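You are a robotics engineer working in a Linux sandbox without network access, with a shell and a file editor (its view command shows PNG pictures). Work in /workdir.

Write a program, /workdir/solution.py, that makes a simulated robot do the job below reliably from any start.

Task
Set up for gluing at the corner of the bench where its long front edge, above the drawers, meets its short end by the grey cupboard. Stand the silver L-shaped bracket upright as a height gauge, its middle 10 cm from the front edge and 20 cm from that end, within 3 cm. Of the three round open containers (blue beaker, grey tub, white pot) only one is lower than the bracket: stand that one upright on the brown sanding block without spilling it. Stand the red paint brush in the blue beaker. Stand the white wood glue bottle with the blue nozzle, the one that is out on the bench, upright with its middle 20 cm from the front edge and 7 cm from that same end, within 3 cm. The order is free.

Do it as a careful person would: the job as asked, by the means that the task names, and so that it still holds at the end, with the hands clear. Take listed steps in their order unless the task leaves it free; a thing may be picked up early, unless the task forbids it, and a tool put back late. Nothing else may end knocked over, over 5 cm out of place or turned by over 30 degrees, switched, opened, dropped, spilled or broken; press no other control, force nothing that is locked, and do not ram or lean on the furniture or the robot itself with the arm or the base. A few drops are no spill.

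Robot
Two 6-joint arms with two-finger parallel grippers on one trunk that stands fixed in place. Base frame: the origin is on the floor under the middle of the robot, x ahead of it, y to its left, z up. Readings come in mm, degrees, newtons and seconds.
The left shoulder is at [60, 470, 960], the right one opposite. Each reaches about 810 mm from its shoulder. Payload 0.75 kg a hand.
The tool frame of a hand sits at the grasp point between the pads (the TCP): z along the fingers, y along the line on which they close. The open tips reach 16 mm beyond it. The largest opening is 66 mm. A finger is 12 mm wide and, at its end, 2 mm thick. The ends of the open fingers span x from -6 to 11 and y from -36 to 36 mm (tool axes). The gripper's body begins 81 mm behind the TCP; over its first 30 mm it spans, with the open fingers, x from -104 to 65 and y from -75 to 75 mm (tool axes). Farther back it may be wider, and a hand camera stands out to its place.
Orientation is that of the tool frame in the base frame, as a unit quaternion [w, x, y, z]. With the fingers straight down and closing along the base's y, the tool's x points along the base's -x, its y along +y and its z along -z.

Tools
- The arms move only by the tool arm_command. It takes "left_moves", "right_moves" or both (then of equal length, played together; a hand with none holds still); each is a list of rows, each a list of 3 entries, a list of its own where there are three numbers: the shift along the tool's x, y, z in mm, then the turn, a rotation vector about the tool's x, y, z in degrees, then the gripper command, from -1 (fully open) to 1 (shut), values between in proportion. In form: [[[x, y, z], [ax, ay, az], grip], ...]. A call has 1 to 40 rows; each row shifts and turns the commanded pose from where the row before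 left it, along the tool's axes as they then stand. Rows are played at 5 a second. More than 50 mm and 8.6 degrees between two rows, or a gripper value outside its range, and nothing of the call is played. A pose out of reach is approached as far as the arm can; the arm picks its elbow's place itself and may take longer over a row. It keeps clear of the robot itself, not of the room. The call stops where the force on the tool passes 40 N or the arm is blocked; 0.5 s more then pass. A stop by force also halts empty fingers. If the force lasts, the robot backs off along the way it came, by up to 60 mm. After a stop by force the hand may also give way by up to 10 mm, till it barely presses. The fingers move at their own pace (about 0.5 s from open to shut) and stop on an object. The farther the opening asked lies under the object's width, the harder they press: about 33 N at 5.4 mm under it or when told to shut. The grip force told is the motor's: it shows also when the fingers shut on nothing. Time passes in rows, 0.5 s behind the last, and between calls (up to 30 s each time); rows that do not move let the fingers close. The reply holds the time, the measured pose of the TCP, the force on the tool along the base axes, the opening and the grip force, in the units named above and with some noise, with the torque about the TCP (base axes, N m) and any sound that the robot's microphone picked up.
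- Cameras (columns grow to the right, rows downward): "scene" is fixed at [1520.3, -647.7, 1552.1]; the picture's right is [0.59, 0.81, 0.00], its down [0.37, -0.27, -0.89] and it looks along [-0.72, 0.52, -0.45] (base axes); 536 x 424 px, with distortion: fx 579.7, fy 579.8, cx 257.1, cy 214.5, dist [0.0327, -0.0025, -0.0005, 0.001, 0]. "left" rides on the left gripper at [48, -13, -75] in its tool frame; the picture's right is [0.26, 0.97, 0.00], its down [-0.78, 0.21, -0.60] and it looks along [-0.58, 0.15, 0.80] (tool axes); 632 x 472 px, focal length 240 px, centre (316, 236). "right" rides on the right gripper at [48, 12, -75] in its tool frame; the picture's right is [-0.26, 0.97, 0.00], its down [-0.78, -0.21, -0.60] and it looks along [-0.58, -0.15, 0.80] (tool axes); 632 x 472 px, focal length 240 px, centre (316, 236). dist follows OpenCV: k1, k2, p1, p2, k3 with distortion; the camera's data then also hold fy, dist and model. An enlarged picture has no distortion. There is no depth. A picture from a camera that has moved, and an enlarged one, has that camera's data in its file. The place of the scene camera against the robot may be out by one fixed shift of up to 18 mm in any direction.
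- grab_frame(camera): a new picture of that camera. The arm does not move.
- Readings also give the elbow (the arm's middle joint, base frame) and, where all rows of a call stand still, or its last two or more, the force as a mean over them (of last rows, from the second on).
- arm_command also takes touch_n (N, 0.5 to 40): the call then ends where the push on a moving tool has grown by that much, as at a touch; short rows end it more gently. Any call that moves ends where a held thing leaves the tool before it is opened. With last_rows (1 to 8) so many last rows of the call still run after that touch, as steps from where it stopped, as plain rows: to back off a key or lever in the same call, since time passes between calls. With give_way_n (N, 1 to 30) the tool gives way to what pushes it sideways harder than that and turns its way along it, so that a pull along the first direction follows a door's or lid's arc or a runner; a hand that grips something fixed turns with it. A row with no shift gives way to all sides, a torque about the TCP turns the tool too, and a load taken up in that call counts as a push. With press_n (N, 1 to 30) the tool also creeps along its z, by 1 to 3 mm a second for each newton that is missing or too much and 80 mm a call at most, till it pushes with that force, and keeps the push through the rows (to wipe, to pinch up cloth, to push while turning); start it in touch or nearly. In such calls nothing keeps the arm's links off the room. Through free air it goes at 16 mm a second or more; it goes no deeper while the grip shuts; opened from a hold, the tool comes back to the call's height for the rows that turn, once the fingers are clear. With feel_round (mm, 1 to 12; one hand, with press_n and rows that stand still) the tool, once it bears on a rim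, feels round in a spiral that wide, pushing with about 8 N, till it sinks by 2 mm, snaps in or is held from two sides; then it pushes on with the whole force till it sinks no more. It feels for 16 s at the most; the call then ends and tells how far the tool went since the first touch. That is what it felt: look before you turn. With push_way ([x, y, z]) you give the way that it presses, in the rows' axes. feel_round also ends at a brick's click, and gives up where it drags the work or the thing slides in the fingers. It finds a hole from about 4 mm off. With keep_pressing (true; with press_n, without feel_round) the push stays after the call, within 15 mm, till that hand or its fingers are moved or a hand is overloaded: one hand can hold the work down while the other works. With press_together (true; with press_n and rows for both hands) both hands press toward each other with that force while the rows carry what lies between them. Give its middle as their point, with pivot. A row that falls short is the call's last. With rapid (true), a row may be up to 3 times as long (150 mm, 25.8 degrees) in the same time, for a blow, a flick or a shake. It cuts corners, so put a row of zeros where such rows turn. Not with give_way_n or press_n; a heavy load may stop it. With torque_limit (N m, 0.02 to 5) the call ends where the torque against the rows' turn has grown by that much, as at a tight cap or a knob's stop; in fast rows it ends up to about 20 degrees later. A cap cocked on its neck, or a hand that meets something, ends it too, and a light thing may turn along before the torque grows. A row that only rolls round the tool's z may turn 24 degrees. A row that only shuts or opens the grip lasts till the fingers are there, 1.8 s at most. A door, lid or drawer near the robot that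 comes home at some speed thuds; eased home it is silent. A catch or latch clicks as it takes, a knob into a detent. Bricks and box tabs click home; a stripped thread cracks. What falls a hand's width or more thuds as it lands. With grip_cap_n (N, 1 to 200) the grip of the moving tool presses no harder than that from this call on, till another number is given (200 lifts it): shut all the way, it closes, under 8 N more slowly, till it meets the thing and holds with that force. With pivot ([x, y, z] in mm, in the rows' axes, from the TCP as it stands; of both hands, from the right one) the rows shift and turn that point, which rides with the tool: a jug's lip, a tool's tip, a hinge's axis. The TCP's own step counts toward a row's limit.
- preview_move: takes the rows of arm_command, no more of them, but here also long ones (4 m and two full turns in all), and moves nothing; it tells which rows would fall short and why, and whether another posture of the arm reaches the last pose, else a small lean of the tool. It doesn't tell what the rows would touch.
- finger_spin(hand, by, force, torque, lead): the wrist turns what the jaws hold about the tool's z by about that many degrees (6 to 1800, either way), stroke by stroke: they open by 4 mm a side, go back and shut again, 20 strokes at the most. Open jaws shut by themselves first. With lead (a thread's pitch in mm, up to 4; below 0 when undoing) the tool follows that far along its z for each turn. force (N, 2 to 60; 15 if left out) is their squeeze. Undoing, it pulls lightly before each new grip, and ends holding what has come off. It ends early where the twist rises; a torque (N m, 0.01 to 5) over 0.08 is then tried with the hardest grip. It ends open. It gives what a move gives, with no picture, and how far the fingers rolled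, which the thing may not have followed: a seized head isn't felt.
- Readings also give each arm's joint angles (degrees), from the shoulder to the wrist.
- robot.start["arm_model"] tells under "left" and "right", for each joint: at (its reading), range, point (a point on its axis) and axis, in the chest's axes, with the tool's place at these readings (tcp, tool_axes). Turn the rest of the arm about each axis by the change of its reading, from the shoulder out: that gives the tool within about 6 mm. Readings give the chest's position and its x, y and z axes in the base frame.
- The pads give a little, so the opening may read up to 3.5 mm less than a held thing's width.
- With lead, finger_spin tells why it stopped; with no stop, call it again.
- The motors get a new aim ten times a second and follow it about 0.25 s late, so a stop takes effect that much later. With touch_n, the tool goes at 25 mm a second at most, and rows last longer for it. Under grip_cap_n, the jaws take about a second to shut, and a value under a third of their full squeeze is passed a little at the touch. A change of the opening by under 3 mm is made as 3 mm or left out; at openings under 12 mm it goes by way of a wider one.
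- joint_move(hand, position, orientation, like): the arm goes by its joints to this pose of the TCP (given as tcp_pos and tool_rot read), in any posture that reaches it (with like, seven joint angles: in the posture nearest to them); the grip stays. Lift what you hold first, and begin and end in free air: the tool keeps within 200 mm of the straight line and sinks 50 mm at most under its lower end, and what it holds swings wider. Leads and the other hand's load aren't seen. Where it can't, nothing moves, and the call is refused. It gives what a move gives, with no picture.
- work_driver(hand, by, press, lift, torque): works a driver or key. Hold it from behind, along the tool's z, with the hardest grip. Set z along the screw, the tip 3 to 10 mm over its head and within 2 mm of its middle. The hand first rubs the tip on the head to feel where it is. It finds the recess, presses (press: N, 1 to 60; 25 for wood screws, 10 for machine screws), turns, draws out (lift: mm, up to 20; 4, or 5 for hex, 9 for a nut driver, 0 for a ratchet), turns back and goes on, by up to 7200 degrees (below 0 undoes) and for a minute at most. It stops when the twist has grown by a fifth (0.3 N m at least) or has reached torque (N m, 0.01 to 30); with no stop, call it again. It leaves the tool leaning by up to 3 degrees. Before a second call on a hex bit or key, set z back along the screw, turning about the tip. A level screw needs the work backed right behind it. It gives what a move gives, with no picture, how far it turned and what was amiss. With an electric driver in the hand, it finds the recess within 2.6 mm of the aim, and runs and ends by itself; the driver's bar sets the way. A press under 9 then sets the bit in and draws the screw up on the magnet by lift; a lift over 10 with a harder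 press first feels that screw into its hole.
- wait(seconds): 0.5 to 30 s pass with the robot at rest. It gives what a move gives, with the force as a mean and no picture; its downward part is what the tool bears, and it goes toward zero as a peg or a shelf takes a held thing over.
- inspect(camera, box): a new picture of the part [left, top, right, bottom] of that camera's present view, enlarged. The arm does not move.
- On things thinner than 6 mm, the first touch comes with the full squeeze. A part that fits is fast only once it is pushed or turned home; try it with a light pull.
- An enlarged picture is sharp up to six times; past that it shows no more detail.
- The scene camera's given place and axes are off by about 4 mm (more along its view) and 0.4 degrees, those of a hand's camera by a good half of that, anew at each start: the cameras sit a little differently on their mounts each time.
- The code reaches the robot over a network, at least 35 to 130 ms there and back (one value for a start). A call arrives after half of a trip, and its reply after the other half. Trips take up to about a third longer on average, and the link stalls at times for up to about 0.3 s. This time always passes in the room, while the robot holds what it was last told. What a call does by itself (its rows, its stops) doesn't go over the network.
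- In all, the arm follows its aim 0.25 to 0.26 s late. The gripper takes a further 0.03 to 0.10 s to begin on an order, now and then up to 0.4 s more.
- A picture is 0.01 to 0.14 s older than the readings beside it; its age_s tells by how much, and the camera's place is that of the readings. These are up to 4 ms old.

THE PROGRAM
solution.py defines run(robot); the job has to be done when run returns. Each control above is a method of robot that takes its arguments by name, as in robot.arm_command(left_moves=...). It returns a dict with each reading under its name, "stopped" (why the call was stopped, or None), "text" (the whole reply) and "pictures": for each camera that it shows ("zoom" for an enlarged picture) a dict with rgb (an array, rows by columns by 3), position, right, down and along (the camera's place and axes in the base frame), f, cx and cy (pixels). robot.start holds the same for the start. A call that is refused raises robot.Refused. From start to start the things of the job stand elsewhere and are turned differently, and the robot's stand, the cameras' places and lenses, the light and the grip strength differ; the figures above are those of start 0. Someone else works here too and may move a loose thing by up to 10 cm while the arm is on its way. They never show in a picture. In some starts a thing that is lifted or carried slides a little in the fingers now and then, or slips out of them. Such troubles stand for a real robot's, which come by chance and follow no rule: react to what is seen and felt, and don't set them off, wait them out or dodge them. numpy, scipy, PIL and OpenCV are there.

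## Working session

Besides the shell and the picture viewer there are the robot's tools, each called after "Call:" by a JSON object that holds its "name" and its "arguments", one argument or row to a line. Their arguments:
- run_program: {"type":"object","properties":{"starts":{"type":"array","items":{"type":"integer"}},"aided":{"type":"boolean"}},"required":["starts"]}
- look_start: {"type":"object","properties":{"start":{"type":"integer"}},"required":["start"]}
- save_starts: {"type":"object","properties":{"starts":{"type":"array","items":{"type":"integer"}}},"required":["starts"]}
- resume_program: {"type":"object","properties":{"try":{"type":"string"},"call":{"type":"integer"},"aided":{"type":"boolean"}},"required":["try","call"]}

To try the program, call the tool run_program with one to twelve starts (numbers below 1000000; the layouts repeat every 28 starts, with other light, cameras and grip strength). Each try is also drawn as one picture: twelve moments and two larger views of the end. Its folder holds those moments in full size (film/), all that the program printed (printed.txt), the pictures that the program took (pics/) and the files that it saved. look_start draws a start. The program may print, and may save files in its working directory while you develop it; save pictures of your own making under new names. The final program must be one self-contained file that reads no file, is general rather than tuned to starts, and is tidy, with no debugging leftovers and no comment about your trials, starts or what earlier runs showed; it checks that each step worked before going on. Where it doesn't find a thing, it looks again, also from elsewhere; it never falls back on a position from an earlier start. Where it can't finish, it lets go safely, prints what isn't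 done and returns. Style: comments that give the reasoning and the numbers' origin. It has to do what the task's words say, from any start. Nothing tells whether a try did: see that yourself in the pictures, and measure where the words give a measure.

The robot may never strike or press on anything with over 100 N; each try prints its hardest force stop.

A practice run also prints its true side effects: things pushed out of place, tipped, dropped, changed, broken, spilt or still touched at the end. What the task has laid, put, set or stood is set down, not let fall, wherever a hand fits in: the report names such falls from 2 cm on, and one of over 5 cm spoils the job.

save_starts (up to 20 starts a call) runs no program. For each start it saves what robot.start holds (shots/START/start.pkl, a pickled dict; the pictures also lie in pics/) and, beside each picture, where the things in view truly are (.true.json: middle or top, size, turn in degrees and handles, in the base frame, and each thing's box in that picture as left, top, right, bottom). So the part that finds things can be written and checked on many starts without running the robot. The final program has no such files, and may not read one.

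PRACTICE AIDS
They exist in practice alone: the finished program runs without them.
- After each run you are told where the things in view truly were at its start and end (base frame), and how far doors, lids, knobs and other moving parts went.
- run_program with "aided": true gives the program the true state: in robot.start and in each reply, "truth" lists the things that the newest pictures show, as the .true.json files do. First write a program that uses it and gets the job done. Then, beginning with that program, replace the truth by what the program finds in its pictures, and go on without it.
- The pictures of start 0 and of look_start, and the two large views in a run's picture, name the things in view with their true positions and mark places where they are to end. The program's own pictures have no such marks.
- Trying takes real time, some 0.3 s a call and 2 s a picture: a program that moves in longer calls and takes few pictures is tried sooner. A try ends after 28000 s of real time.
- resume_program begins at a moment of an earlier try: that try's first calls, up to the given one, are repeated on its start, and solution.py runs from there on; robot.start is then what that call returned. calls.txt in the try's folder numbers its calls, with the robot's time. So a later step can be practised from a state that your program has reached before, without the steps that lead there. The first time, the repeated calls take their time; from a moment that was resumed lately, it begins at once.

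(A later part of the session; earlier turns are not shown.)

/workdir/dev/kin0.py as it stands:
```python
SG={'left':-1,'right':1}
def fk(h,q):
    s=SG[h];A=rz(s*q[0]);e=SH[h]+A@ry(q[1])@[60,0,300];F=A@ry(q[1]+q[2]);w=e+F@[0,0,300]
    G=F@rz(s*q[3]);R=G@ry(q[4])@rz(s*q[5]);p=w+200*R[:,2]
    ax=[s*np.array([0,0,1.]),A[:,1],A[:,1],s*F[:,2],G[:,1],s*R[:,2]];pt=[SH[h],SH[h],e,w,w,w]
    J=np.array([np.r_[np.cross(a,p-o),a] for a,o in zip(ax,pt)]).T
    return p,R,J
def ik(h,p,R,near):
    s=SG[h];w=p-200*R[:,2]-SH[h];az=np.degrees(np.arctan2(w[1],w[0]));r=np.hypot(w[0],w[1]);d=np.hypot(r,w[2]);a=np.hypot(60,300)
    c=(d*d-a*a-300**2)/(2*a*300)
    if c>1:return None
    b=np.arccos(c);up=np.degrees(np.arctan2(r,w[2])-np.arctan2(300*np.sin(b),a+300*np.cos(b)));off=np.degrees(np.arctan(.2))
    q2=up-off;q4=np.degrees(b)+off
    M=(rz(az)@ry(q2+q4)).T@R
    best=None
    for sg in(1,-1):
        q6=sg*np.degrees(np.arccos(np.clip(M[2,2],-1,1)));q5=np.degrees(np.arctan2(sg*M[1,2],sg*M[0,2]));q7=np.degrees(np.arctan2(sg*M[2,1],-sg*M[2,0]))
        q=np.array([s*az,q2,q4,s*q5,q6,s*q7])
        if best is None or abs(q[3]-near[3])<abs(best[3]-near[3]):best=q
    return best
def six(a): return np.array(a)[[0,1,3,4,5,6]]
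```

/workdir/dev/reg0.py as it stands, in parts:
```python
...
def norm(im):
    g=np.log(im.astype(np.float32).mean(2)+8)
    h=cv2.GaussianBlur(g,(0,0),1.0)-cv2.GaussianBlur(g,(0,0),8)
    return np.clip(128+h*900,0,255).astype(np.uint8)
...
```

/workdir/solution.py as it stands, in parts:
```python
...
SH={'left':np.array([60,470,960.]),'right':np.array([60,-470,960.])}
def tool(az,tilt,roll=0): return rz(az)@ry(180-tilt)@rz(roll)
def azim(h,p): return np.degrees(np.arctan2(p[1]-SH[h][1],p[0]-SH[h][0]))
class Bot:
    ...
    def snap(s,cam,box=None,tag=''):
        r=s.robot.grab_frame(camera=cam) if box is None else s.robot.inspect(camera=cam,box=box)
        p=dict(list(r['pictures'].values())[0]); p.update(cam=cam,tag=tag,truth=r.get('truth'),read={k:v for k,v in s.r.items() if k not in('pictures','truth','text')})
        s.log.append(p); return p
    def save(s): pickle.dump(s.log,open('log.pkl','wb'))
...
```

```bash
cd /workdir; cat dev/base0.py dev/kin0.py > dev/k0.py; cat > dev/an1.py <<'E'
import sys;sys.path.insert(0,'dev')
from k0 import *
np.set_printoptions(suppress=True,linewidth=200,precision=2)
am,log=pickle.load(open('runs/005_start4/log.pkl','rb'))
for i,(h,tag,(p,R),r) in enumerate(log):
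    q=six(r[h+'_joint angles']);qc=ik(h,p,R,q);pf,Rf,J=fk(h,q)
    tau=J.T@np.r_[np.array(r[h+'_force'])/1000,r[h+'_ft_torque']]
    if i in list(range(1,31))+list(range(44,51))+list(range(201,218))+list(range(244,251)):
        print(i,h[0],tag,'dp',(np.array(r[h+'_tcp_pos'])-p).round(1),'qc-q',(qc-q).round(1),'tau',tau.round(1))
print(pf-r[h+'_tcp_pos'])
E
python3 dev/an1.py
```

```text
1 r to dp [-4.5 -1.3  0.7] qc-q [ 0.1  0.4 -0.5  0.1 -0.6  0.4] tau [ 0.2  1.1  4.9 -0.1  3.1 -0.1]
2 r s0 dp [-1.7 -1.1 -0.1] qc-q [ 0.1  0.1 -0.2  0.1 -0.2  0.4] tau [-0.9  1.7  5.4 -0.6  2.7 -0.1]
3 r s0 dp [-1.4 -1.2 -0.6] qc-q [ 0.1  0.  -0.2  0.1 -0.2  0.4] tau [ 0.2  1.8  5.2 -0.   2.6 -0. ]
4 r s0 dp [-1.4 -1.2 -1.5] qc-q [ 0.1 -0.1 -0.1  0.1 -0.2  0.4] tau [ 0.   1.4  5.  -0.1  2.6 -0. ]
5 r s0 dp [-1.3 -1.  -2.8] qc-q [ 0.1 -0.2 -0.3  0.1 -0.   0.4] tau [-0.3  1.6  4.8 -0.3  2.4  0. ]
6 r s0 dp [-1.5 -0.9 -3.9] qc-q [ 0.1 -0.4 -0.4  0.1  0.   0.4] tau [-0.1  1.9  4.5 -0.2  2.  -0.1]
7 r s0 dp [-0.1 -1.   0.2] qc-q [ 0.1 -0.3  0.3  0.1 -0.4  0.4] tau [-0.5 -1.1 -1.5 -0.3 -0.2  0. ]
8 r s0 dp [ 0.9 -1.   3.2] qc-q [ 0.1 -0.2  0.8  0.1 -0.6  0.4] tau [ 0.2 -1.9 -2.8 -0.1 -0.8 -0.1]
9 r s0 dp [ 0.9 -1.1  3.5] qc-q [ 0.1 -0.1  0.7  0.1 -0.6  0.4] tau [ 0.2 -2.1 -2.5  0.  -0.4  0. ]
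10 r s0 dp [ 0.7 -1.2  3.2] qc-q [ 0.1  0.   0.6  0.1 -0.4  0.4] tau [ 0.2 -2.2 -2.5  0.  -0.4  0. ]
11 r s0 dp [ 0.9 -1.   5.4] qc-q [ 0.1  0.1  0.8  0.1 -0.7  0.4] tau [-0.2 -2.  -2.  -0.2 -0.1 -0.1]
12 r s0 dp [ 1.4 -1.   5.2] qc-q [ 0.1  0.1  0.8  0.1 -0.6  0.4] tau [-0.1 -2.3 -2.  -0.1  0.1 -0. ]
13 r s0 dp [ 0.4 -0.9  4.2] qc-q [ 0.1  0.2  0.5  0.1 -0.4  0.4] tau [ 0.1 -2.1 -2.5  0.  -0.5  0. ]
14 r s0 dp [ 0.6 -1.1  5.4] qc-q [ 0.1  0.2  0.7  0.1 -0.5  0.4] tau [-0.3 -2.3 -2.3 -0.2 -0.2 -0. ]
15 r s0 dp [-1.6 -1.1 -2.4] qc-q [ 0.1 -0.3 -0.3  0.1 -0.1  0.4] tau [ 0.   1.8  4.8 -0.1  2.2 -0.1]
16 r s1 dp [-1.6 -0.9  0.5] qc-q [ 0.1  0.1 -0.1  0.1 -0.2  0.4] tau [-0.1  1.6  5.4 -0.1  2.8 -0.1]
17 r s1 dp [-1.7 -1.1  0.3] qc-q [ 0.1  0.  -0.1  0.1 -0.2  0.4] tau [-0.3  1.2  4.9 -0.2  2.8  0. ]
18 r s1 dp [-1.7 -0.9 -0.2] qc-q [ 0.1  0.1 -0.3  0.  -0.   0.4] tau [ 0.1  1.4  5.  -0.   2.7 -0. ]
19 r s1 dp [-1.2 -1.1 -0.1] qc-q [ 0.1 -0.  -0.1  0.  -0.1  0.4] tau [-0.2  1.7  5.6 -0.2  3.1 -0. ]
20 r s1 dp [-1.  -1.1  0.3] qc-q [ 0.1 -0.1 -0.   0.  -0.2  0.4] tau [-0.   1.4  5.2 -0.1  2.9 -0. ]
21 r s1 dp [ 2.2 -0.8 -1.6] qc-q [ 0.1 -0.8  0.8  0.  -0.4  0.4] tau [-0.2 -1.9 -3.7 -0.2 -1.5 -0. ]
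22 r s1 dp [ 2.5 -1.2 -6.4] qc-q [ 0.1 -1.6  0.8  0.  -0.5  0.4] tau [-0.2 -0.7 -4.5 -0.2 -2.7 -0. ]
23 r s1 dp [ 3.2 -1.1 -9.6] qc-q [ 0.1 -2.2  1.   0.  -0.5  0.4] tau [-0.1 -0.4 -5.1 -0.2 -3.3 -0. ]
24 r s1 dp [ 3.  -1.  -9.7] qc-q [ 0.1 -2.   0.9  0.  -0.5  0.4] tau [-0.2 -0.2 -5.1 -0.2 -3.3 -0. ]
25 r s1 dp [ 2.3 -0.7 -8.8] qc-q [ 0.1 -1.9  0.7  0.  -0.5  0.4] tau [-0.1 -0.6 -5.2 -0.1 -3.2 -0. ]
26 r s1 dp [ 2.7 -0.9 -9.4] qc-q [ 0.1 -1.9  0.6  0.  -0.3  0.4] tau [-0.1 -0.4 -5.3 -0.1 -3.4 -0. ]
27 r s1 dp [ 1.6 -0.6 -9.2] qc-q [ 0.1 -1.7  0.4  0.  -0.3  0.4] tau [ 0.1 -0.7 -5.4 -0.  -3.3 -0. ]
28 r s1 dp [ 1.9 -0.6 -8.8] qc-q [ 0.1 -1.7  0.5  0.  -0.3  0.4] tau [ 0.1 -0.3 -5.  -0.  -3.1 -0. ]
29 r s1 dp [-2.6 -0.7 -0.5] qc-q [ 0.1  0.2 -0.5  0.   0.   0.4] tau [ 0.2  1.8  5.4  0.   2.8 -0. ]
30 r s2 dp [-1.9 -2.  -0.4] qc-q [ 0.3  0.1 -0.3 -0.  -0.1  0.6] tau [-0.5  1.2  4.7 -0.4  2.5 -0.1]
44 r big dp [ -1.   -2.3 -10.6] qc-q [ 0.3 -0.8 -1.1  0.   0.5  0.6] tau [-0.5  2.4  3.4 -0.3  1.  -0. ]
45 r big dp [ 0.6 -1.6  3.1] qc-q [ 0.2 -0.2  0.7  0.  -0.6  0.5] tau [-0.1 -2.1 -3.  -0.1 -0.8 -0. ]
46 r big dp [-0.3 -1.3 -8.8] qc-q [ 0.2 -0.8 -0.7  0.   0.3  0.4] tau [ 0.1  2.3  3.4  0.   1.1 -0.1]
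47 r big dp [ 1.7 -1.6  4.4] qc-q [ 0.2 -0.1  0.9  0.  -0.6  0.4] tau [-0.1 -2.  -2.5 -0.1 -0.5 -0.1]
48 r still dp [ 1.6 -1.5  4.1] qc-q [ 0.2 -0.2  0.8  0.  -0.6  0.4] tau [-0.2 -1.6 -2.1 -0.1 -0.4  0. ]
49 r still dp [ 1.5 -1.4  3.7] qc-q [ 0.2 -0.2  0.8  0.  -0.6  0.4] tau [-0.  -1.6 -1.9 -0.1 -0.3 -0. ]
50 r still dp [ 1.4 -1.4  3.5] qc-q [ 0.2 -0.2  0.8  0.  -0.5  0.4] tau [-0.2 -1.7 -1.7 -0.1 -0.1 -0. ]
201 l still dp [ 2.4 -2.3 -9.7] qc-q [ 0.  -1.8  0.7 -0.2 -0.5  0. ] tau [ 0.5 -0.4 -4.5  0.3 -3.3  0. ]
202 l to dp [ 1.6 -0.4 -3.5] qc-q [-0.  -0.9  0.9  0.1 -1.1 -0.1] tau [-0.6 -1.7 -3.7 -0.1 -1.9  0.1]
203 l s0 dp [ 1.2 -0.4 -8. ] qc-q [-0.  -0.9  0.2  0.1 -0.2 -0.1] tau [-0.5  2.3  3.7 -0.1  1.7  0. ]
204 l s0 dp [ 1.2 -0.3 -8.8] qc-q [-0.  -1.   0.1  0.1 -0.3 -0.1] tau [0.  3.4 4.9 0.  2.2 0. ]
205 l s0 dp [  1.1   0.  -10.7] qc-q [-0.  -1.  -0.2  0.1 -0.1 -0.1] tau [-0.2  2.9  4.2 -0.   1.9  0. ]
206 l s0 dp [  0.9   0.  -10.6] qc-q [-0.  -1.  -0.1  0.1 -0.2 -0.1] tau [-0.7  3.2  4.5 -0.2  2.  -0. ]
207 l s0 dp [  1.   -0.2 -10.5] qc-q [-0.  -1.  -0.2  0.1 -0.1 -0.1] tau [-0.2  3.1  4.6 -0.   2.1  0. ]
208 l s0 dp [ 1.7 -0.7 -5.5] qc-q [-0.  -1.   0.7  0.2 -0.6 -0.1] tau [-0.5 -1.5 -3.5 -0.  -1.8  0. ]
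209 l s0 dp [ 2.  -0.8 -4.3] qc-q [-0.  -1.   0.8  0.2 -0.6 -0.1] tau [-0.5 -1.9 -4.2 -0.  -2.2  0.1]
210 l s0 dp [ 1.8 -0.6 -4.7] qc-q [-0.  -1.   0.6  0.2 -0.6 -0.2] tau [-0.1 -1.4 -3.9  0.  -2.1  0. ]
211 l s0 dp [ 1.8 -0.7 -4.5] qc-q [-0.  -0.9  0.7  0.2 -0.5 -0.2] tau [-0.5 -1.3 -3.6 -0.  -1.9  0.1]
212 l s0 dp [ 1.7 -0.7 -4.4] qc-q [-0.  -0.9  0.5  0.2 -0.5 -0.2] tau [-0.4 -1.6 -3.9 -0.1 -2.   0. ]
213 l s0 dp [ 1.4 -0.6 -4.1] qc-q [-0.  -0.8  0.5  0.2 -0.5 -0.2] tau [-0.2 -1.6 -3.9 -0.1 -1.9  0. ]
214 l s0 dp [ 1.4 -0.5 -2.3] qc-q [-0.  -0.7  0.7  0.2 -0.6 -0.2] tau [ 0.1 -2.2 -4.1 -0.  -1.9 -0. ]
215 l s0 dp [ 1.4 -0.6 -1.3] qc-q [-0.  -0.7  0.8  0.2 -0.6 -0.2] tau [ 0.4 -2.2 -3.7  0.  -1.7 -0. ]
216 l s0 dp [ -0.    0.3 -10.9] qc-q [-0.  -0.8 -0.5  0.2 -0.1 -0.2] tau [-0.6  2.9  4.3 -0.1  1.9  0.1]
217 l s1 dp [-1.3  1.3 -2.1] qc-q [-0.   0.  -0.3  0.3 -0.2 -0.3] tau [-0.4  1.6  4.9 -0.1  2.7  0. ]
244 l s2 dp [-1.6 -1.8 -0.2] qc-q [-0.4 -0.2  0.2  0.6 -0.3 -0.6] tau [ 0.3  0.1  0.6  0.   0.3 -0.1]
245 l big dp [-2.5 -0.7 -0.9] qc-q [-0.3  0.2 -0.5  0.4  0.2 -0.5] tau [ 0.8  1.5  5.4  0.2  3.5 -0. ]
246 l big dp [-0.1 -2.2  2.1] qc-q [-0.3 -0.4  0.8  0.4 -0.6 -0.5] tau [ 0.4 -2.7 -3.2  0.  -1.2 -0. ]
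247 l big dp [-2.4  0.2 -5.9] qc-q [-0.2  0.2 -1.1  0.3  0.4 -0.4] tau [ 0.4  2.7  5.4  0.1  3.  -0. ]
248 l big dp [-0.1 -1.1 -0.1] qc-q [-0.2 -0.4  0.5  0.3 -0.5 -0.4] tau [ 0.3 -2.  -3.3 -0.  -1.5 -0.1]
249 l still dp [-0.1 -1.2 -0.7] qc-q [-0.2 -0.4  0.4  0.3 -0.4 -0.4] tau [ 0.7 -1.6 -3.2  0.2 -1.5 -0. ]
250 l still dp [-0.1 -1.1 -1. ] qc-q [-0.2 -0.4  0.4  0.3 -0.4 -0.4] tau [-0.1 -1.5 -2.5 -0.1 -1.1 -0. ]
[ 0.54 -0.12  0.09]
```

```bash
cd /workdir; sed -i 's/if i in list.*/if i in list(range(51,80))+list(range(94,99))+list(range(101,116))+list(range(144,148)):/; s/,.tau.,tau.round(1)/,"q",q[1:3],"F",np.round(r[h+"_force"])/' dev/an1.py; python3 dev/an1.py
```

```text
51 r to dp [-2.2 -1.4 -0.6] qc-q [ 0.2  0.  -0.3  0.  -0.2  0.4] q [46.9 41.7] F [-27.  -0.  -5.]
52 r s0 dp [ 0.  -1.4 -1.2] qc-q [ 0.1 -0.6  0.8  0.  -0.7  0.4] q [47.6 39.7] F [-32.   0.  -6.]
53 r s0 dp [-0.7 -1.2 -2.9] qc-q [ 0.1 -0.5  0.4  0.  -0.4  0.4] q [47.6 39.2] F [-30.  -1.  -7.]
54 r s0 dp [-1.  -1.3 -2.6] qc-q [ 0.1 -0.4  0.2  0.  -0.4  0.4] q [47.6 38.4] F [-30.   0.  -6.]
55 r s0 dp [-0.2 -1.3 -1.7] qc-q [ 0.1 -0.6  0.6  0.  -0.5  0.4] q [47.9 37. ] F [-32.  -0.  -7.]
56 r s0 dp [-0.3 -1.2 -1.8] qc-q [ 0.1 -0.6  0.8  0.  -0.6  0.4] q [48.1 35.7] F [-32.   0.  -7.]
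57 r s0 dp [ 1.4 -1.1  0.6] qc-q [ 0.1 -1.1  2.1  0.  -1.2  0.4] q [48.4 35.5] F [10. -1.  6.]
58 r s0 dp [ 1.8 -1.2  0. ] qc-q [ 0.1 -1.3  2.3  0.  -1.3  0.4] q [48.5 36.3] F [11.  0.  6.]
59 r s0 dp [ 0.9 -1.1 -4.2] qc-q [ 0.1 -1.5  2.   0.  -1.2  0.4] q [48.6 37.6] F [16.  0.  5.]
60 r s0 dp [ 1.7 -1.2 -3.2] qc-q [ 0.1 -1.6  2.3  0.  -1.4  0.4] q [48.6 38.2] F [16. -0.  6.]
61 r s0 dp [ 0.2 -1.1 -8.9] qc-q [ 0.1 -1.8  1.5  0.  -1.   0.4] q [48.7 39.9] F [22.  0.  5.]
62 r s0 dp [ 1.2 -0.9 -6.8] qc-q [ 0.1 -1.8  2.   0.  -1.2  0.4] q [48.7 40.2] F [18. -0.  4.]
63 r s0 dp [ 1.  -1.2 -7.4] qc-q [ 0.1 -1.9  2.   0.  -1.2  0.4] q [48.8 41. ] F [18. -0.  4.]
64 r s0 dp [ 0.9 -1.1 -9.3] qc-q [ 0.1 -1.9  1.7  0.  -1.   0.4] q [48.8 42. ] F [21. -1.  5.]
65 r s0 dp [ -0.2  -1.  -10.6] qc-q [ 0.1 -1.7  1.1  0.  -0.7  0.4] q [48.6 40.3] F [-20.   1.  -6.]
66 r s1 dp [ 0.1 -1.1 -1.1] qc-q [ 0.1 -0.7  1.   0.  -0.7  0.4] q [49.2 37.4] F [-32.   0.  -6.]
67 r s1 dp [ 0.1 -1.  -1.4] qc-q [ 0.1 -0.8  1.1  0.  -0.8  0.4] q [51. 34.] F [-32.   1.  -6.]
68 r s1 dp [-0.2 -0.9 -1.4] qc-q [ 0.1 -0.9  1.2  0.  -1.   0.4] q [53.1 30.1] F [-32.   1.  -6.]
69 r s1 dp [-0.3 -1.2 -2.6] qc-q [ 0.1 -1.6  2.6  0.  -1.7  0.4] q [56.3 24. ] F [-28.   0.  -5.]
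70 r s1 dp [-1.2 -1.1 -3. ] qc-q [ 0.1 -1.6  2.4  0.  -1.7  0.4] q [59.9 17.1] F [-18.   0.  -1.]
71 r s1 dp [ -0.6  -1.  -26.3] qc-q [ 0.1 -5.1  4.8  0.  -2.8  0.4] q [59.8 21.8] F [29.  0. -1.]
72 r s1 dp [  0.8  -1.  -21. ] qc-q [ 0.1 -3.9  3.2  0.  -1.7  0.4] q [56.1 28.1] F [34.  1.  3.]
73 r s1 dp [  0.   -1.1 -21.6] qc-q [ 0.1 -3.5  2.3  0.  -1.3  0.4] q [53.7 32.8] F [38. -0.  3.]
74 r s1 dp [ -0.3  -1.1 -21.2] qc-q [ 0.1 -3.2  1.9  0.  -1.1  0.4] q [51.7 36.5] F [36. -0.  3.]
75 r s1 dp [  0.1  -1.  -21.5] qc-q [ 0.1 -3.3  2.   0.  -1.1  0.4] q [50.2 39.4] F [37. -0.  2.]
76 r s1 dp [ -0.1  -1.1 -20.8] qc-q [ 0.1 -3.1  1.6  0.  -1.   0.4] q [48.6 42.4] F [34. -1.  2.]
77 r s1 dp [ -0.2  -1.1 -19.6] qc-q [ 0.1 -2.9  1.5  0.  -1.   0.4] q [47.1 45. ] F [34.  0.  3.]
78 r s1 dp [ -0.2  -1.  -20. ] qc-q [ 0.1 -2.9  1.4  0.  -0.8  0.4] q [45.8 47.4] F [33.  0.  1.]
79 r s1 dp [-0.8 -1.  -0.7] qc-q [ 0.1 -0.3  0.4  0.  -0.5  0.4] q [47.2 41. ] F [-29.   1.  -5.]
94 r big dp [ 1.1 -1.8 -0.6] qc-q [ 0.2 -0.3  0.3  0.   0.1  0.3] q [54.2 15.9] F [-13.  -0.  -2.]
95 r big dp [ -0.1  -1.7 -21.3] qc-q [ 0.2 -3.2  1.9  0.  -1.1  0.3] q [50.1 39.5] F [36. -0.  2.]
96 r big dp [-1.1 -1.3 -5. ] qc-q [ 0.1 -1.   0.8  0.  -0.8  0.2] q [54.9 15.4] F [-12.  -0.  -1.]
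97 r big dp [ -0.5  -1.2 -20.1] qc-q [ 0.1 -3.2  1.9  0.  -1.2  0.2] q [50.1 39.5] F [37.  1.  2.]
98 r still dp [ -0.6  -1.2 -19.8] qc-q [ 0.1 -3.1  1.8  0.  -1.2  0.2] q [50.  39.6] F [35. -0.  1.]
101 r to dp [ -2.5  -1.4 -25.3] qc-q [ 0.1 -2.4  0.4  0.  -0.7  0.2] q [46.  48.5] F [32. -1.  1.]
102 r s0 dp [ -3.1  -1.2 -29.7] qc-q [ 0.1 -2.4 -0.5  0.1 -0.   0.2] q [45.9 48.7] F [-2. -1. -8.]
103 r s0 dp [ -1.6  -1.  -25.7] qc-q [ 0.1 -2.3  0.1  0.1 -0.3  0.2] q [45.8 47.4] F [ 1.  0. -6.]
104 r s0 dp [ -1.2  -1.4 -23.4] qc-q [ 0.1 -2.2  0.2  0.1 -0.3  0.2] q [45.7 46.5] F [-8. -1. -8.]
105 r s0 dp [ -0.8  -1.2 -23.1] qc-q [ 0.1 -2.2  0.3  0.1 -0.4  0.2] q [45.7 45.7] F [-3. -0. -5.]
106 r s0 dp [ -1.   -1.  -23.5] qc-q [ 0.1 -2.1  0.1  0.1 -0.3  0.2] q [45.6 45.1] F [-9. -0. -7.]
107 r s0 dp [  0.4  -1.1 -18.4] qc-q [ 0.1 -2.1  1.   0.1 -0.7  0.2] q [45.6 45. ] F [25. -0.  3.]
108 r s0 dp [  0.9  -1.1 -15.9] qc-q [ 0.1 -2.2  1.4  0.1 -0.9  0.2] q [45.7 45.3] F [24. -0.  5.]
109 r s0 dp [  0.7  -1.2 -16.1] qc-q [ 0.1 -2.2  1.4  0.1 -1.   0.2] q [45.7 46.1] F [19. -0.  3.]
110 r s0 dp [  0.7  -1.  -16.6] qc-q [ 0.1 -2.2  1.3  0.1 -0.9  0.2] q [45.7 46.9] F [26. -1.  4.]
111 r s0 dp [  0.3  -1.  -16.4] qc-q [ 0.1 -2.1  1.3  0.1 -0.8  0.2] q [45.7 47.6] F [24. -1.  4.]
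112 r s0 dp [  0.9  -1.1 -14. ] qc-q [ 0.1 -2.1  1.5  0.1 -1.   0.2] q [45.7 48. ] F [16. -0.  2.]
113 r s0 dp [  0.8  -0.7 -13.4] qc-q [ 0.1 -2.   1.5  0.1 -1.1  0.2] q [45.7 48.6] F [22. -1.  4.]
114 r s0 dp [  0.8  -0.8 -13.9] qc-q [ 0.  -1.9  1.4  0.1 -0.9  0.2] q [45.7 49.4] F [21. -1.  4.]
115 r s0 dp [ -1.3  -0.9 -21.6] qc-q [ 0.  -2.   0.3  0.1 -0.3  0.2] q [45.6 48.6] F [-11.   0.  -7.]
144 r big dp [-0.2 -0.8 -4.7] qc-q [ 0.1 -0.3 -0.4  0.1  0.2  0.2] q [45.4 34.9] F [-31.  -1.  -8.]
145 r big dp [  0.4  -1.  -22.5] qc-q [ 0.  -2.7  1.4  0.1 -0.8  0.1] q [46.3 47.5] F [30. -1.  2.]
146 r big dp [-1.2 -0.5 -7.7] qc-q [ 0.  -0.4 -0.7  0.1  0.2  0.2] q [45.5 35.2] F [-26.  -0.  -8.]
147 r big dp [  1.   -0.7 -19.5] qc-q [ 0.  -2.6  1.8  0.1 -1.2  0.1] q [46.2 47.1] F [29. -1.  2.]
[ 0.54 -0.12  0.09]
```

```bash
cd /workdir
cat dev/k0.py > solution.py; cat >> solution.py <<'E'
def run(robot):
    b=Bot(robot)
    sc=robot.start['pictures']['scene']
    def px(p):
        d=p-sc['position']; z=d@sc['along']; return np.array([sc['cx']+sc['f']*(d@sc['right'])/z,sc['cy']+sc['f']*(d@sc['down'])/z]),z
    def jm(h,p,R):
        q=Rot.from_matrix(R).as_quat()
        t=b.r['clock']
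        b.r=robot.joint_move(hand=h,position=list(map(float,p)),orientation=[q[3],q[0],q[1],q[2]])
        qm=six(b.r[h+'_joint angles'])
        print(h,b.r['clock']-t,(np.array(b.r[h+'_tcp_pos'])-p).round(1),(ik(h,p,R,qm)-qm).round(1),b.r['stopped'])
    jm('right',np.array([300,-470,1160.]),tool(0,0))
    p=np.array([330,100,1020.])
    a=np.degrees(np.arctan2(*(sc['position']-p)[1::-1]))
    for k,(az,g) in enumerate(((a,-1),(a+90,-1),(a,1),(a+90,1))):
        jm('left',p,tool(az,0))
        b.r=robot.arm_command(left_moves=[[[0,0,0],[0,0,0],g]]*2)
        print(b.r['left_tcp_pos'],b.r['left_grip_width'],b.r['left_finger_force'])
        q,z=px(p+[0,0,110]); w=150*sc['f']/z
        b.snap('scene',[int(x) for x in (max(0,q[0]-w),max(0,q[1]-w),min(536,q[0]+w),min(424,q[1]+w))])
        b.snap('left')
    b.save()
E
```

```text
(no output)
```

Call:
{"name": "run_program", "arguments": {
  "starts": [2]
}}

```text
start 2: the program ran to its end; ended at 13 s after 17 calls; force stops 0; side effects: none; picture: runs/006_start2/film.png
truly, at the start (base frame, mm): angle bracket middle [498.0, 180.0, 880.0], turned 145.0 degrees; workbench top top [1168.0, -317.0, 850.0], turned -135.0 degrees; glue pot middle [448.0, 129.0, 870.0], turned -44.0 degrees; sanding block middle [358.0, 67.0, 865.0], turned 121.0 degrees; paint brush middle [690.0, -266.0, 857.0], turned 102.0 degrees; water beaker middle [539.0, 38.0, 890.0], turned 159.0 degrees; glue bottle middle [685.0, 125.0, 937.0], turned 62.0 degrees; glue tub middle [629.0, -35.0, 893.0], turned -135.0 degrees
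truly, at the end (base frame, mm): angle bracket middle [498.0, 180.0, 880.0], turned 145.0 degrees; workbench top top [1168.0, -317.0, 850.0], turned -135.0 degrees; glue pot middle [448.0, 129.0, 870.0], turned -44.0 degrees; sanding block middle [358.0, 67.0, 865.0], turned 121.0 degrees; paint brush middle [690.0, -266.0, 857.0], turned 102.0 degrees; water beaker middle [539.0, 38.0, 890.0], turned 159.0 degrees; glue bottle middle [685.0, 125.0, 937.0], turned 62.0 degrees; glue tub middle [629.0, -35.0, 893.0], turned -135.0 degrees; drawer box right wheel middle [416.0, 506.0, 842.0], turned to 0.0 degrees (shut 0.0, open 360.0)
truly, parts that move: drawer box right wheel turns from 0 (shut) to 360 (open) degrees: 0 at the start, 0 to 0 on the way, 0 at the end
right 1.9 [ 6.1  1.8 -4.9] [-0.4 -1.6  0.3  0.   0.1 -0.3] None
left 1.2000000000000002 [-0.8 -0.2 -1.4] [-0.1 -0.5  0.4 -0.1 -0.6  0. ] None
[329.4, 99.6, 1016.9] 65.9 0.0
left 2.0 [-0.5 -0.1 -3.7] [-0.  -0.6  0.1 -0.1 -0.2  0.5] None
[329.6, 99.9, 1016.1] 65.9 0.1
left 2.0999999999999996 [-0.6 -0.2 -4.3] [-0.  -0.6 -0.  -0.1 -0.2 -0.2] None
[329.4, 100.1, 1015.2] 0.0 22.5
left 1.9000000000000004 [-0.4  0.1 -5.2] [ 0.1 -0.6 -0.1 -0.1 -0.1  0.5] None
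[329.5, 100.2, 1014.6] 0.0 21.3
```

```bash
cd /workdir; python3 - <<'E'
import pickle,cv2,numpy as np,glob
from scipy.spatial.transform import Rotation as Rot
d=sorted(glob.glob('runs/*'))[-1]
L=pickle.load(open(d+'/log.pkl','rb'))
ims=[]
for p in L[0::2]:
    im=p['rgb'][:,:,::-1].copy(); im=(255*(im/255.)**.6).astype(np.uint8)
    q=p['read']['left_tool_rot'];R=Rot.from_quat([q[1],q[2],q[3],q[0]]).as_matrix();t=np.array(p['read']['left_tcp_pos'])
    def px(x):
        d=t+R@x-p['position'];z=d@p['along'];return (int(p['cx']+p['f']*(d@p['right'])/z),int(p['cy']+p['f']*(d@p['down'])/z))
    k=1 if len(ims)%2==0 else 0
    for a in range(-100,101,25):
        for z in range(-200,26,25):
            x=np.zeros(3);x[k]=a;x[2]=z;cv2.circle(im,px(x),2,(0,0,255) if a==0 or z==0 else (0,255,0),-1)
    ims.append(im)
ims=ims[:2]+[ims[2],cv2.resize(L[5]['rgb'][:,:,::-1],ims[0].shape[1::-1])]
cv2.imwrite('dev/a.png',cv2.resize(np.vstack([np.hstack(ims[:2]),np.hstack(ims[2:])]),None,fx=1.3,fy=1.3))
E
```

```text
(no output)
```

View /workdir/dev/a.png

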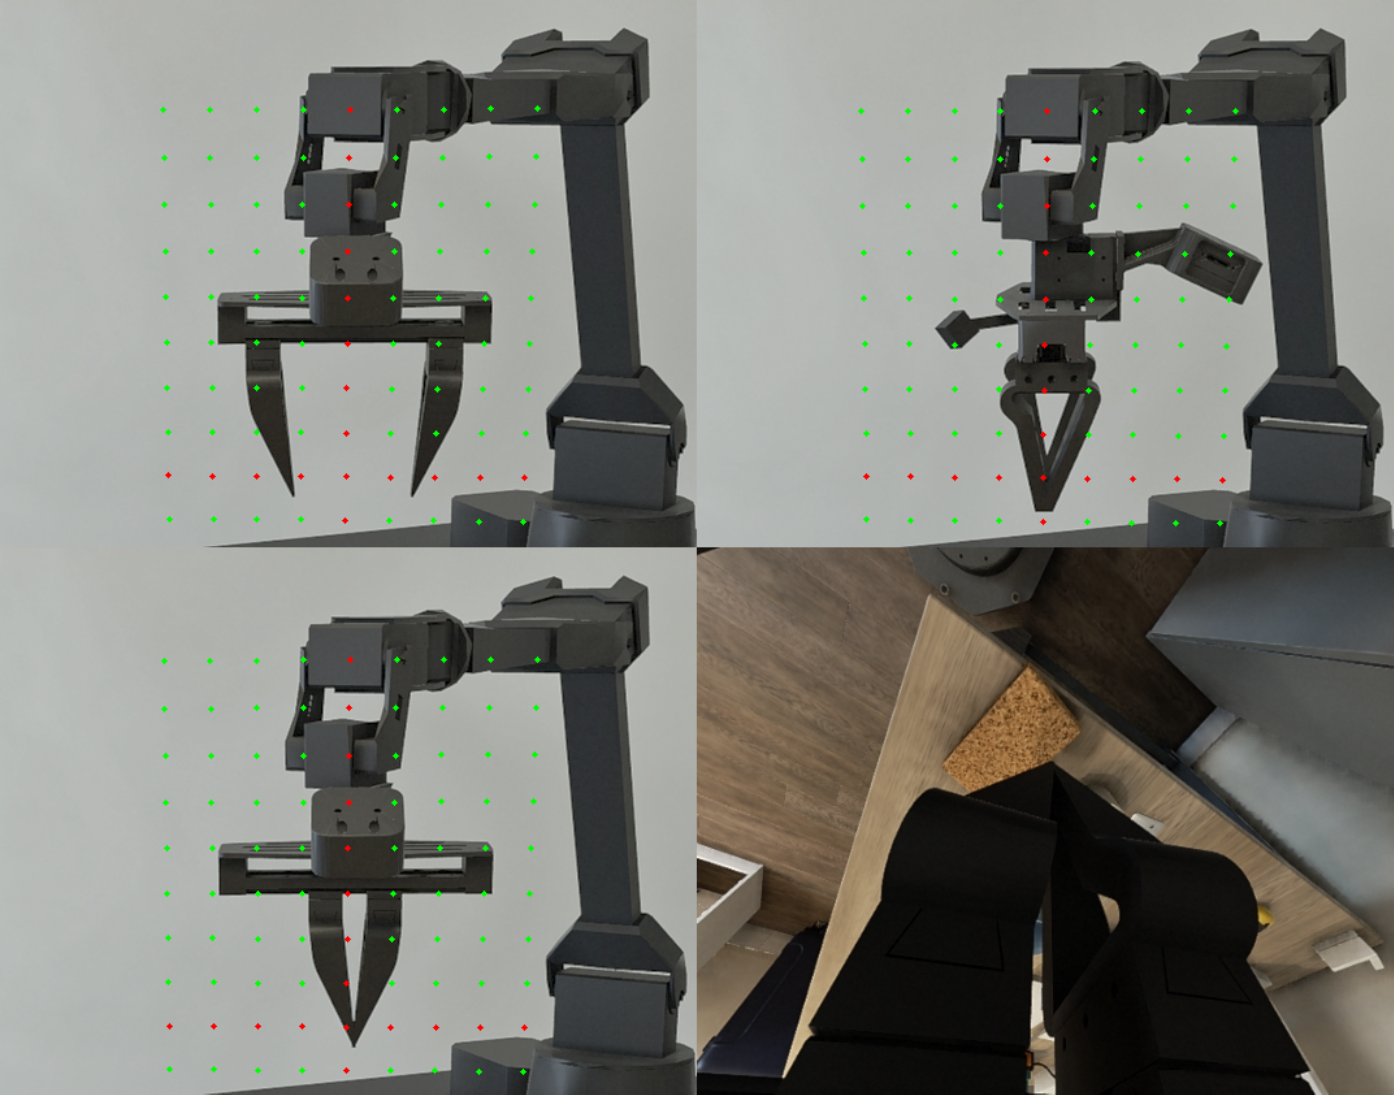

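```bash
cd /workdir
cat dev/k0.py > solution.py; cat >> solution.py <<'E'
def run(robot):
    b=Bot(robot);moves=[]
    t={x['name']:x for x in robot.start['truth']}
    s2=np.sqrt(.5);U=np.array([s2,s2,0]);V=np.array([s2,-s2,0])
    c=np.array(t['workbench top']['top'])-400*U-900*V
    P=lambda u,v,h: c+u*U+v*V+[0,0,h]
    rng=np.random.default_rng(int(abs(robot.start['pictures']['scene']['position'][0])))
    cmd={}
    for h in SH:
        p,R=np.array([300,SH[h][1],1160.]),tool(0,0);q=Rot.from_matrix(R).as_quat()
        b.r=robot.joint_move(hand=h,position=p.tolist(),orientation=[q[3],q[0],q[1],q[2]]);cmd[h]=ik(h,p,R,np.zeros(6))
    home=dict(cmd)
    def go(h,q1):
        q0=cmd[h];n=max(2,int(np.ceil(max(abs(q1-q0)*[3,3,2,1,1.3,.7])/5)))
        while 1:
            s=np.linspace(0,1,n+1);s=np.sin(s*np.pi/2)
            T=[fk(h,q0+(q1-q0)*x)[:2] for x in s]
            rows=[[(a[1].T@(e[0]-a[0])).tolist(),Rot.from_matrix(a[1].T@e[1]).as_rotvec(degrees=True).tolist(),-1] for a,e in zip(T,T[1:])]
            if max(np.linalg.norm(r[0]) for r in rows)<45 and max(np.linalg.norm(r[1]) for r in rows)<8.4:break
            n+=1
        qa=six(b.r[h+'_joint angles'])
        for i in range(0,n,40): b.r=robot.arm_command(**{h+'_moves':rows[i:i+40]})
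        if b.r['stopped']:print(h,b.r['stopped'],q0.round(),q1.round())
        moves.append((h,q0,q1,qa,six(b.r[h+'_joint angles']),b.r['stopped'],b.r[h+'_force']));cmd[h]=q1
    def ok(h,q0,q1):
        for x in np.linspace(0,1,15):
            p,R,_=fk(h,q0+(q1-q0)*x)
            pts=p+np.array([[0,36,16],[0,-36,16],[0,75,-80],[0,-75,-80],[60,0,-70],[-115,0,-95]])@R.T
            low=np.where(((pts-c)@U<130)&((pts-c)@V>200),70,np.where((pts-c)@U<300,130,215))
            if (pts[:,2]-850<low).any() or pts[:,0].min()<230:return False
        return True
    sc=robot.start['pictures']['scene']
    def px(p):
        d=p-sc['position']; z=d@sc['along']; return np.array([sc['cx']+sc['f']*(d@sc['right'])/z,sc['cy']+sc['f']*(d@sc['down'])/z]),z
    for u in (80,240,400):
        for v in (80,260,440):
            q,z=px(P(u,v,0)); w=130*sc['f']/z
            box=[max(0,q[0]-w),max(0,q[1]-w*.7),min(536,q[0]+w),min(424,q[1]+w*.7)]
            if box[2]-box[0]>20 and box[3]-box[1]>20: b.snap('scene',[int(x) for x in box])
    for h in SH:
        k=0
        for tries in range(20000):
            if k>=22:break
            p=P(rng.uniform(40,330),rng.uniform(20,200),rng.uniform(130,260)) if h=='left' else P(rng.uniform(20,150),rng.uniform(180,500),rng.uniform(80,260))
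            az=azim(h,p);da=rng.uniform(-70,70)
            R=tool(az+da,rng.uniform(0,50),rng.uniform(-180,180) if k%2 else rng.uniform(-40,40)-da)
            q=ik(h,p,R,np.zeros(6))
            if q is None or q[2]<42 or abs(q[3])>80 or not 20<q[4]<120 or abs(q[5])>170 or q[1]>62 or not ok(h,cmd[h],q):continue
            cp=p+R@[48,0,-75];d=R@[-.3,0,.95];hit=cp+d*(850-cp[2])/d[2]
            if d[2]>-.65 or not(60<(hit-c)@U<400 and 40<(hit-c)@V<520):continue
            k+=1;go(h,q)
            b.snap(h,tag='full'); b.snap(h,[0,0,316,236],tag='zoom'); b.snap(h,[316,0,632,236],tag='zoom2')
            for j in range(2):
                for _ in range(50):
                    q1=cmd[h]+rng.normal(size=6)*[1.5,2.5,2.5,2,2,2]
                    if q1[2]>40 and ok(h,cmd[h],q1):go(h,q1);break
        p,R,_=fk(h,cmd[h]);q=ik(h,np.r_[p[:2]*.85+SH[h][:2]*.15,1130],R,cmd[h])
        if q is not None:go(h,q)
        go(h,home[h])
    b.save();pickle.dump(moves,open('moves.pkl','wb'))
E
```

```text
(no output)
```

Call:
{"name": "run_program", "arguments": {
  "starts": [1,6,13],
  "aided": true
}}

```text
start 1: the program ran to its end; ended at 349 s after 280 calls; force stops 0; side effects: none; picture: runs/007_start1/film.png
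truly, at the start (base frame, mm): angle bracket middle [508.0, 230.0, 880.0], turned -46.0 degrees; workbench top top [1168.0, -317.0, 850.0], turned -135.0 degrees; glue pot middle [438.0, 139.0, 870.0], turned 51.0 degrees; sanding block middle [307.0, 48.0, 865.0], turned 58.0 degrees; paint brush middle [577.0, -170.0, 857.0], turned 170.0 degrees; water beaker middle [614.0, 89.0, 890.0], turned 25.0 degrees; glue bottle middle [605.0, 217.0, 937.0], turned 65.0 degrees; glue tub middle [629.0, -35.0, 893.0], turned -135.0 degrees; drawer box right wheel middle [416.0, 506.0, 842.0], turned to 0.0 degrees (shut 0.0, open 360.0)
truly, at the end (base frame, mm): angle bracket middle [508.0, 230.0, 880.0], turned -46.0 degrees; workbench top top [1168.0, -317.0, 850.0], turned -135.0 degrees; glue pot middle [438.0, 139.0, 870.0], turned 51.0 degrees; sanding block middle [307.0, 48.0, 865.0], turned 58.0 degrees; paint brush middle [577.0, -170.0, 857.0], turned 170.0 degrees; water beaker middle [614.0, 89.0, 890.0], turned 25.0 degrees; glue bottle middle [605.0, 217.0, 937.0], turned 65.0 degrees; drawer box right wheel middle [416.0, 506.0, 842.0], turned to 0.0 degrees (shut 0.0, open 360.0); frontless drawer box middle [424.0, 707.0, 863.0], turned -135.0 degrees
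truly, parts that move: drawer box right wheel turns from 0 (shut) to 360 (open) degrees: 0 at the start, 0 to 0 on the way, 0 at the end; mirror panel turns from 0 (shut) to 50 (open) degrees: 0 at the start, 0 to 0 on the way, 0 at the end; left bench drawer slides from 0 (shut) to 380 (open) mm: 0 at the start, 0 to 0 on the way, 0 at the end

start 6: the program ran to its end; ended at 394 s after 285 calls; force stops 0; side effects: none; picture: runs/007_start6/film.png
truly, at the start (base frame, mm): angle bracket middle [539.0, 290.0, 880.0], turned -177.0 degrees; workbench top top [1204.0, -281.0, 850.0], turned -135.0 degrees; glue pot middle [493.0, 139.0, 870.0], turned 146.0 degrees; sanding block middle [383.0, 79.0, 865.0], turned -33.0 degrees; paint brush middle [651.0, -161.0, 857.0], turned -136.0 degrees; water beaker middle [574.0, 92.0, 890.0], turned -53.0 degrees; glue bottle middle [650.0, 277.0, 937.0], turned -112.0 degrees
truly, at the end (base frame, mm): angle bracket middle [539.0, 290.0, 880.0], turned -177.0 degrees; workbench top top [1204.0, -281.0, 850.0], turned -135.0 degrees; glue pot middle [493.0, 139.0, 870.0], turned 146.0 degrees; sanding block middle [383.0, 79.0, 865.0], turned -33.0 degrees; paint brush middle [651.0, -161.0, 857.0], turned -136.0 degrees; water beaker middle [574.0, 92.0, 890.0], turned -53.0 degrees; glue bottle middle [650.0, 277.0, 937.0], turned -112.0 degrees; drawer box right wheel middle [451.0, 542.0, 842.0], turned to 0.0 degrees (shut 0.0, open 360.0); frontless drawer box middle [459.0, 743.0, 863.0], turned -135.0 degrees
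truly, parts that move: drawer box right wheel turns from 0 (shut) to 360 (open) degrees: 0 at the start, 0 to 0 on the way, 0 at the end; mirror panel turns from 0 (shut) to 50 (open) degrees: 0 at the start, 0 to 0 on the way, 0 at the end; left bench drawer slides from 0 (shut) to 380 (open) mm: 0 at the start, 0 to 0 on the way, 0 at the end; right cam lock turns from 0 (shut) to 185 (open) degrees: 0 at the start, 0 to 0 on the way, 0 at the end

start 13: the program ran to its end; ended at 337 s after 280 calls; force stops 0; side effects: none; picture: runs/007_start13/film.png
truly, at the start (base frame, mm): angle bracket middle [559.0, 220.0, 880.0], turned -12.0 degrees; workbench top top [1203.0, -352.0, 850.0], turned -135.0 degrees; glue pot middle [508.0, 130.0, 870.0], turned -170.0 degrees; sanding block middle [370.0, -13.0, 865.0], turned 36.0 degrees; paint brush middle [613.0, -182.0, 857.0], turned 157.0 degrees; water beaker middle [604.0, 8.0, 890.0], turned 156.0 degrees; glue bottle middle [664.0, 121.0, 937.0], turned -172.0 degrees; hand vacuum power button middle [280.0, 877.0, 952.0], slid to -0.0 (shut 0.0, open 2.0); hand vacuum middle [214.0, 923.0, 876.0], turned -35.0 degrees; frontless drawer box middle [460.0, 672.0, 863.0], turned -135.0 degrees; drawer box right wheel middle [451.0, 471.0, 842.0], turned to 0.0 degrees (shut 0.0, open 360.0); drawer box left wheel middle [660.0, 680.0, 842.0], turned to 0.0 degrees (shut 0.0, open 360.0)
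truly, at the end (base frame, mm): angle bracket middle [559.0, 220.0, 880.0], turned -12.0 degrees; workbench top top [1203.0, -352.0, 850.0], turned -135.0 degrees; glue pot middle [508.0, 130.0, 870.0], turned -170.0 degrees; sanding block middle [370.0, -13.0, 865.0], turned 36.0 degrees; paint brush middle [613.0, -182.0, 857.0], turned 157.0 degrees; water beaker middle [604.0, 8.0, 890.0], turned 156.0 degrees; glue bottle middle [664.0, 121.0, 937.0], turned -172.0 degrees; drawer box right wheel middle [451.0, 471.0, 842.0], turned to 0.0 degrees (shut 0.0, open 360.0); frontless drawer box middle [460.0, 672.0, 863.0], turned -135.0 degrees
truly, parts that move: hand vacuum power button slides from 0 (shut) to 2 (open) mm: -0 at the start, -0 to -0 on the way, -0 at the end; drawer box right wheel turns from 0 (shut) to 360 (open) degrees: 0 at the start, 0 to 0 on the way, 0 at the end; drawer box left wheel turns from 0 (shut) to 360 (open) degrees: 0 at the start, 0 to 0 on the way, 0 at the end; left bench drawer slides from 0 (shut) to 380 (open) mm: 0 at the start, 0 to 0 on the way, 0 at the end
```

```bash
cd /workdir; cat > dev/an2.py <<'E'
import sys;sys.path.insert(0,'dev')
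from k0 import *
np.set_printoptions(suppress=True,linewidth=200,precision=2)
D=[]
for s in (1,6,13):
    for h,q0,q1,qa,q,st,F in pickle.load(open(f'runs/007_start{s}/moves.pkl','rb')):
        p,R,J=fk(h,q);w=p-200*R[:,2];re=305.9*np.sin(np.radians(q[1]+11.3));rw=np.hypot(*(w-SH[h])[:2]);rt=np.hypot(*(p-SH[h])[:2])
        D.append((s,SG[h],*(q1-q),*(q-qa),re/300,(rw-re)/300,(rt-rw)/200,np.linalg.norm(F)))
D=np.array(D);print(D[:,-1].max(),np.percentile(D[:,-1],[50,90]))
for j in range(6):
    for sg in(1,-1):
        for big in (0,1):
            m=(D[:,8+j]*sg>.4)&((abs(D[:,8+j])>6)==big)
            A=np.c_[np.ones(len(D)),D[:,14:17]][m];e=D[m,2+j];x=np.linalg.lstsq(A,e,rcond=None)[0];r=e-A@x
            print(j,sg,'big' if big else 'sml',m.sum(),'mean %.2f sd %.2f -> %.2f'%(e.mean(),e.std(),r.std()),x if j in(1,2) else '',np.array([r[(D[m,0]==s)&(D[m,1]==h)].mean() for s in(1,6,13) for h in(-1,1)]))
E
python3 dev/an2.py
```

```text
33.430076278704476 [15.09 26.65]
0 1 sml 116 mean 0.17 sd 0.11 -> 0.11  [-0.01 -0.03  0.06 -0.06  0.07 -0.04]
0 1 big 50 mean 0.18 sd 0.11 -> 0.10  [-0.03 -0.03  0.05 -0.04  0.08 -0.02]
0 -1 sml 115 mean -0.10 sd 0.13 -> 0.13  [-0.09 -0.01  0.14 -0.04  0.02 -0.05]
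0 -1 big 45 mean -0.13 sd 0.14 -> 0.14  [-0.06 -0.06  0.16 -0.02  0.04 -0.09]
1 1 sml 75 mean -0.38 sd 0.32 -> 0.31 [ 4.7  -0.3  -4.91 -0.04] [ 0.    0.02  0.02  0.17 -0.17  0.05]
1 1 big 45 mean -0.46 sd 0.21 -> 0.18 [ 5.88 -0.52 -6.01 -0.02] [ 0.13 -0.   -0.02 -0.06 -0.12  0.1 ]
1 -1 sml 110 mean -2.70 sd 0.31 -> 0.25 [-1.9  -1.54  0.25 -0.24] [-0.16  0.06  0.19 -0.01  0.04 -0.01]
1 -1 big 46 mean -2.39 sd 0.47 -> 0.16 [ 1.33 -1.45 -3.01 -0.32] [-0.11 -0.01  0.13 -0.    0.02 -0.05]
2 1 sml 109 mean -0.03 sd 0.41 -> 0.40 [-1.22 -0.81  1.66  0.2 ] [ 0.25  0.11 -0.31 -0.19  0.15 -0.04]
2 1 big 56 mean 0.07 sd 0.30 -> 0.29 [-5.76 -0.13  5.98 -0.02] [ 0.26  0.12 -0.25 -0.2   0.02 -0.03]
2 -1 sml 118 mean -0.71 sd 0.42 -> 0.41 [ 2.23 -0.08 -2.75 -0.5 ] [ 0.12  0.19 -0.17 -0.13  0.15 -0.02]
2 -1 big 53 mean -0.64 sd 0.34 -> 0.31 [-14.78  -0.01  14.24   0.1 ] [-0.14  0.02  0.01  0.05  0.08 -0.02]
3 1 sml 111 mean 0.16 sd 0.21 -> 0.20  [ 0.07 -0.03 -0.06 -0.01 -0.04  0.06]
3 1 big 56 mean 0.18 sd 0.20 -> 0.20  [-0.02  0.1  -0.09 -0.11 -0.1   0.22]
3 -1 sml 128 mean -0.15 sd 0.23 -> 0.22  [-0.08  0.03  0.02  0.03 -0.09  0.07]
3 -1 big 57 mean -0.24 sd 0.22 -> 0.20  [ 0.09 -0.05 -0.06  0.04 -0.13  0.07]
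4 1 sml 123 mean 0.17 sd 0.33 -> 0.32  [-0.22 -0.11  0.18  0.08 -0.14  0.13]
4 1 big 54 mean 0.19 sd 0.23 -> 0.22  [-0.04 -0.04  0.05  0.11 -0.09 -0.  ]
4 -1 sml 112 mean -0.29 sd 0.32 -> 0.31  [-0.11 -0.16  0.11  0.14 -0.01  0.03]
4 -1 big 57 mean -0.26 sd 0.30 -> 0.29  [-0.18 -0.21  0.21  0.04  0.05  0.07]
5 1 sml 103 mean 0.23 sd 0.23 -> 0.22  [ 0.03 -0.04  0.05 -0.02  0.07 -0.12]
5 1 big 74 mean 0.31 sd 0.23 -> 0.22  [ 0.02 -0.02  0.08  0.02  0.1  -0.21]
5 -1 sml 113 mean -0.08 sd 0.21 -> 0.21  [-0.07 -0.02  0.16 -0.14  0.03  0.02]
5 -1 big 64 mean -0.19 sd 0.23 -> 0.19  [ 0.02 -0.11  0.11 -0.04  0.06 -0.01]
```

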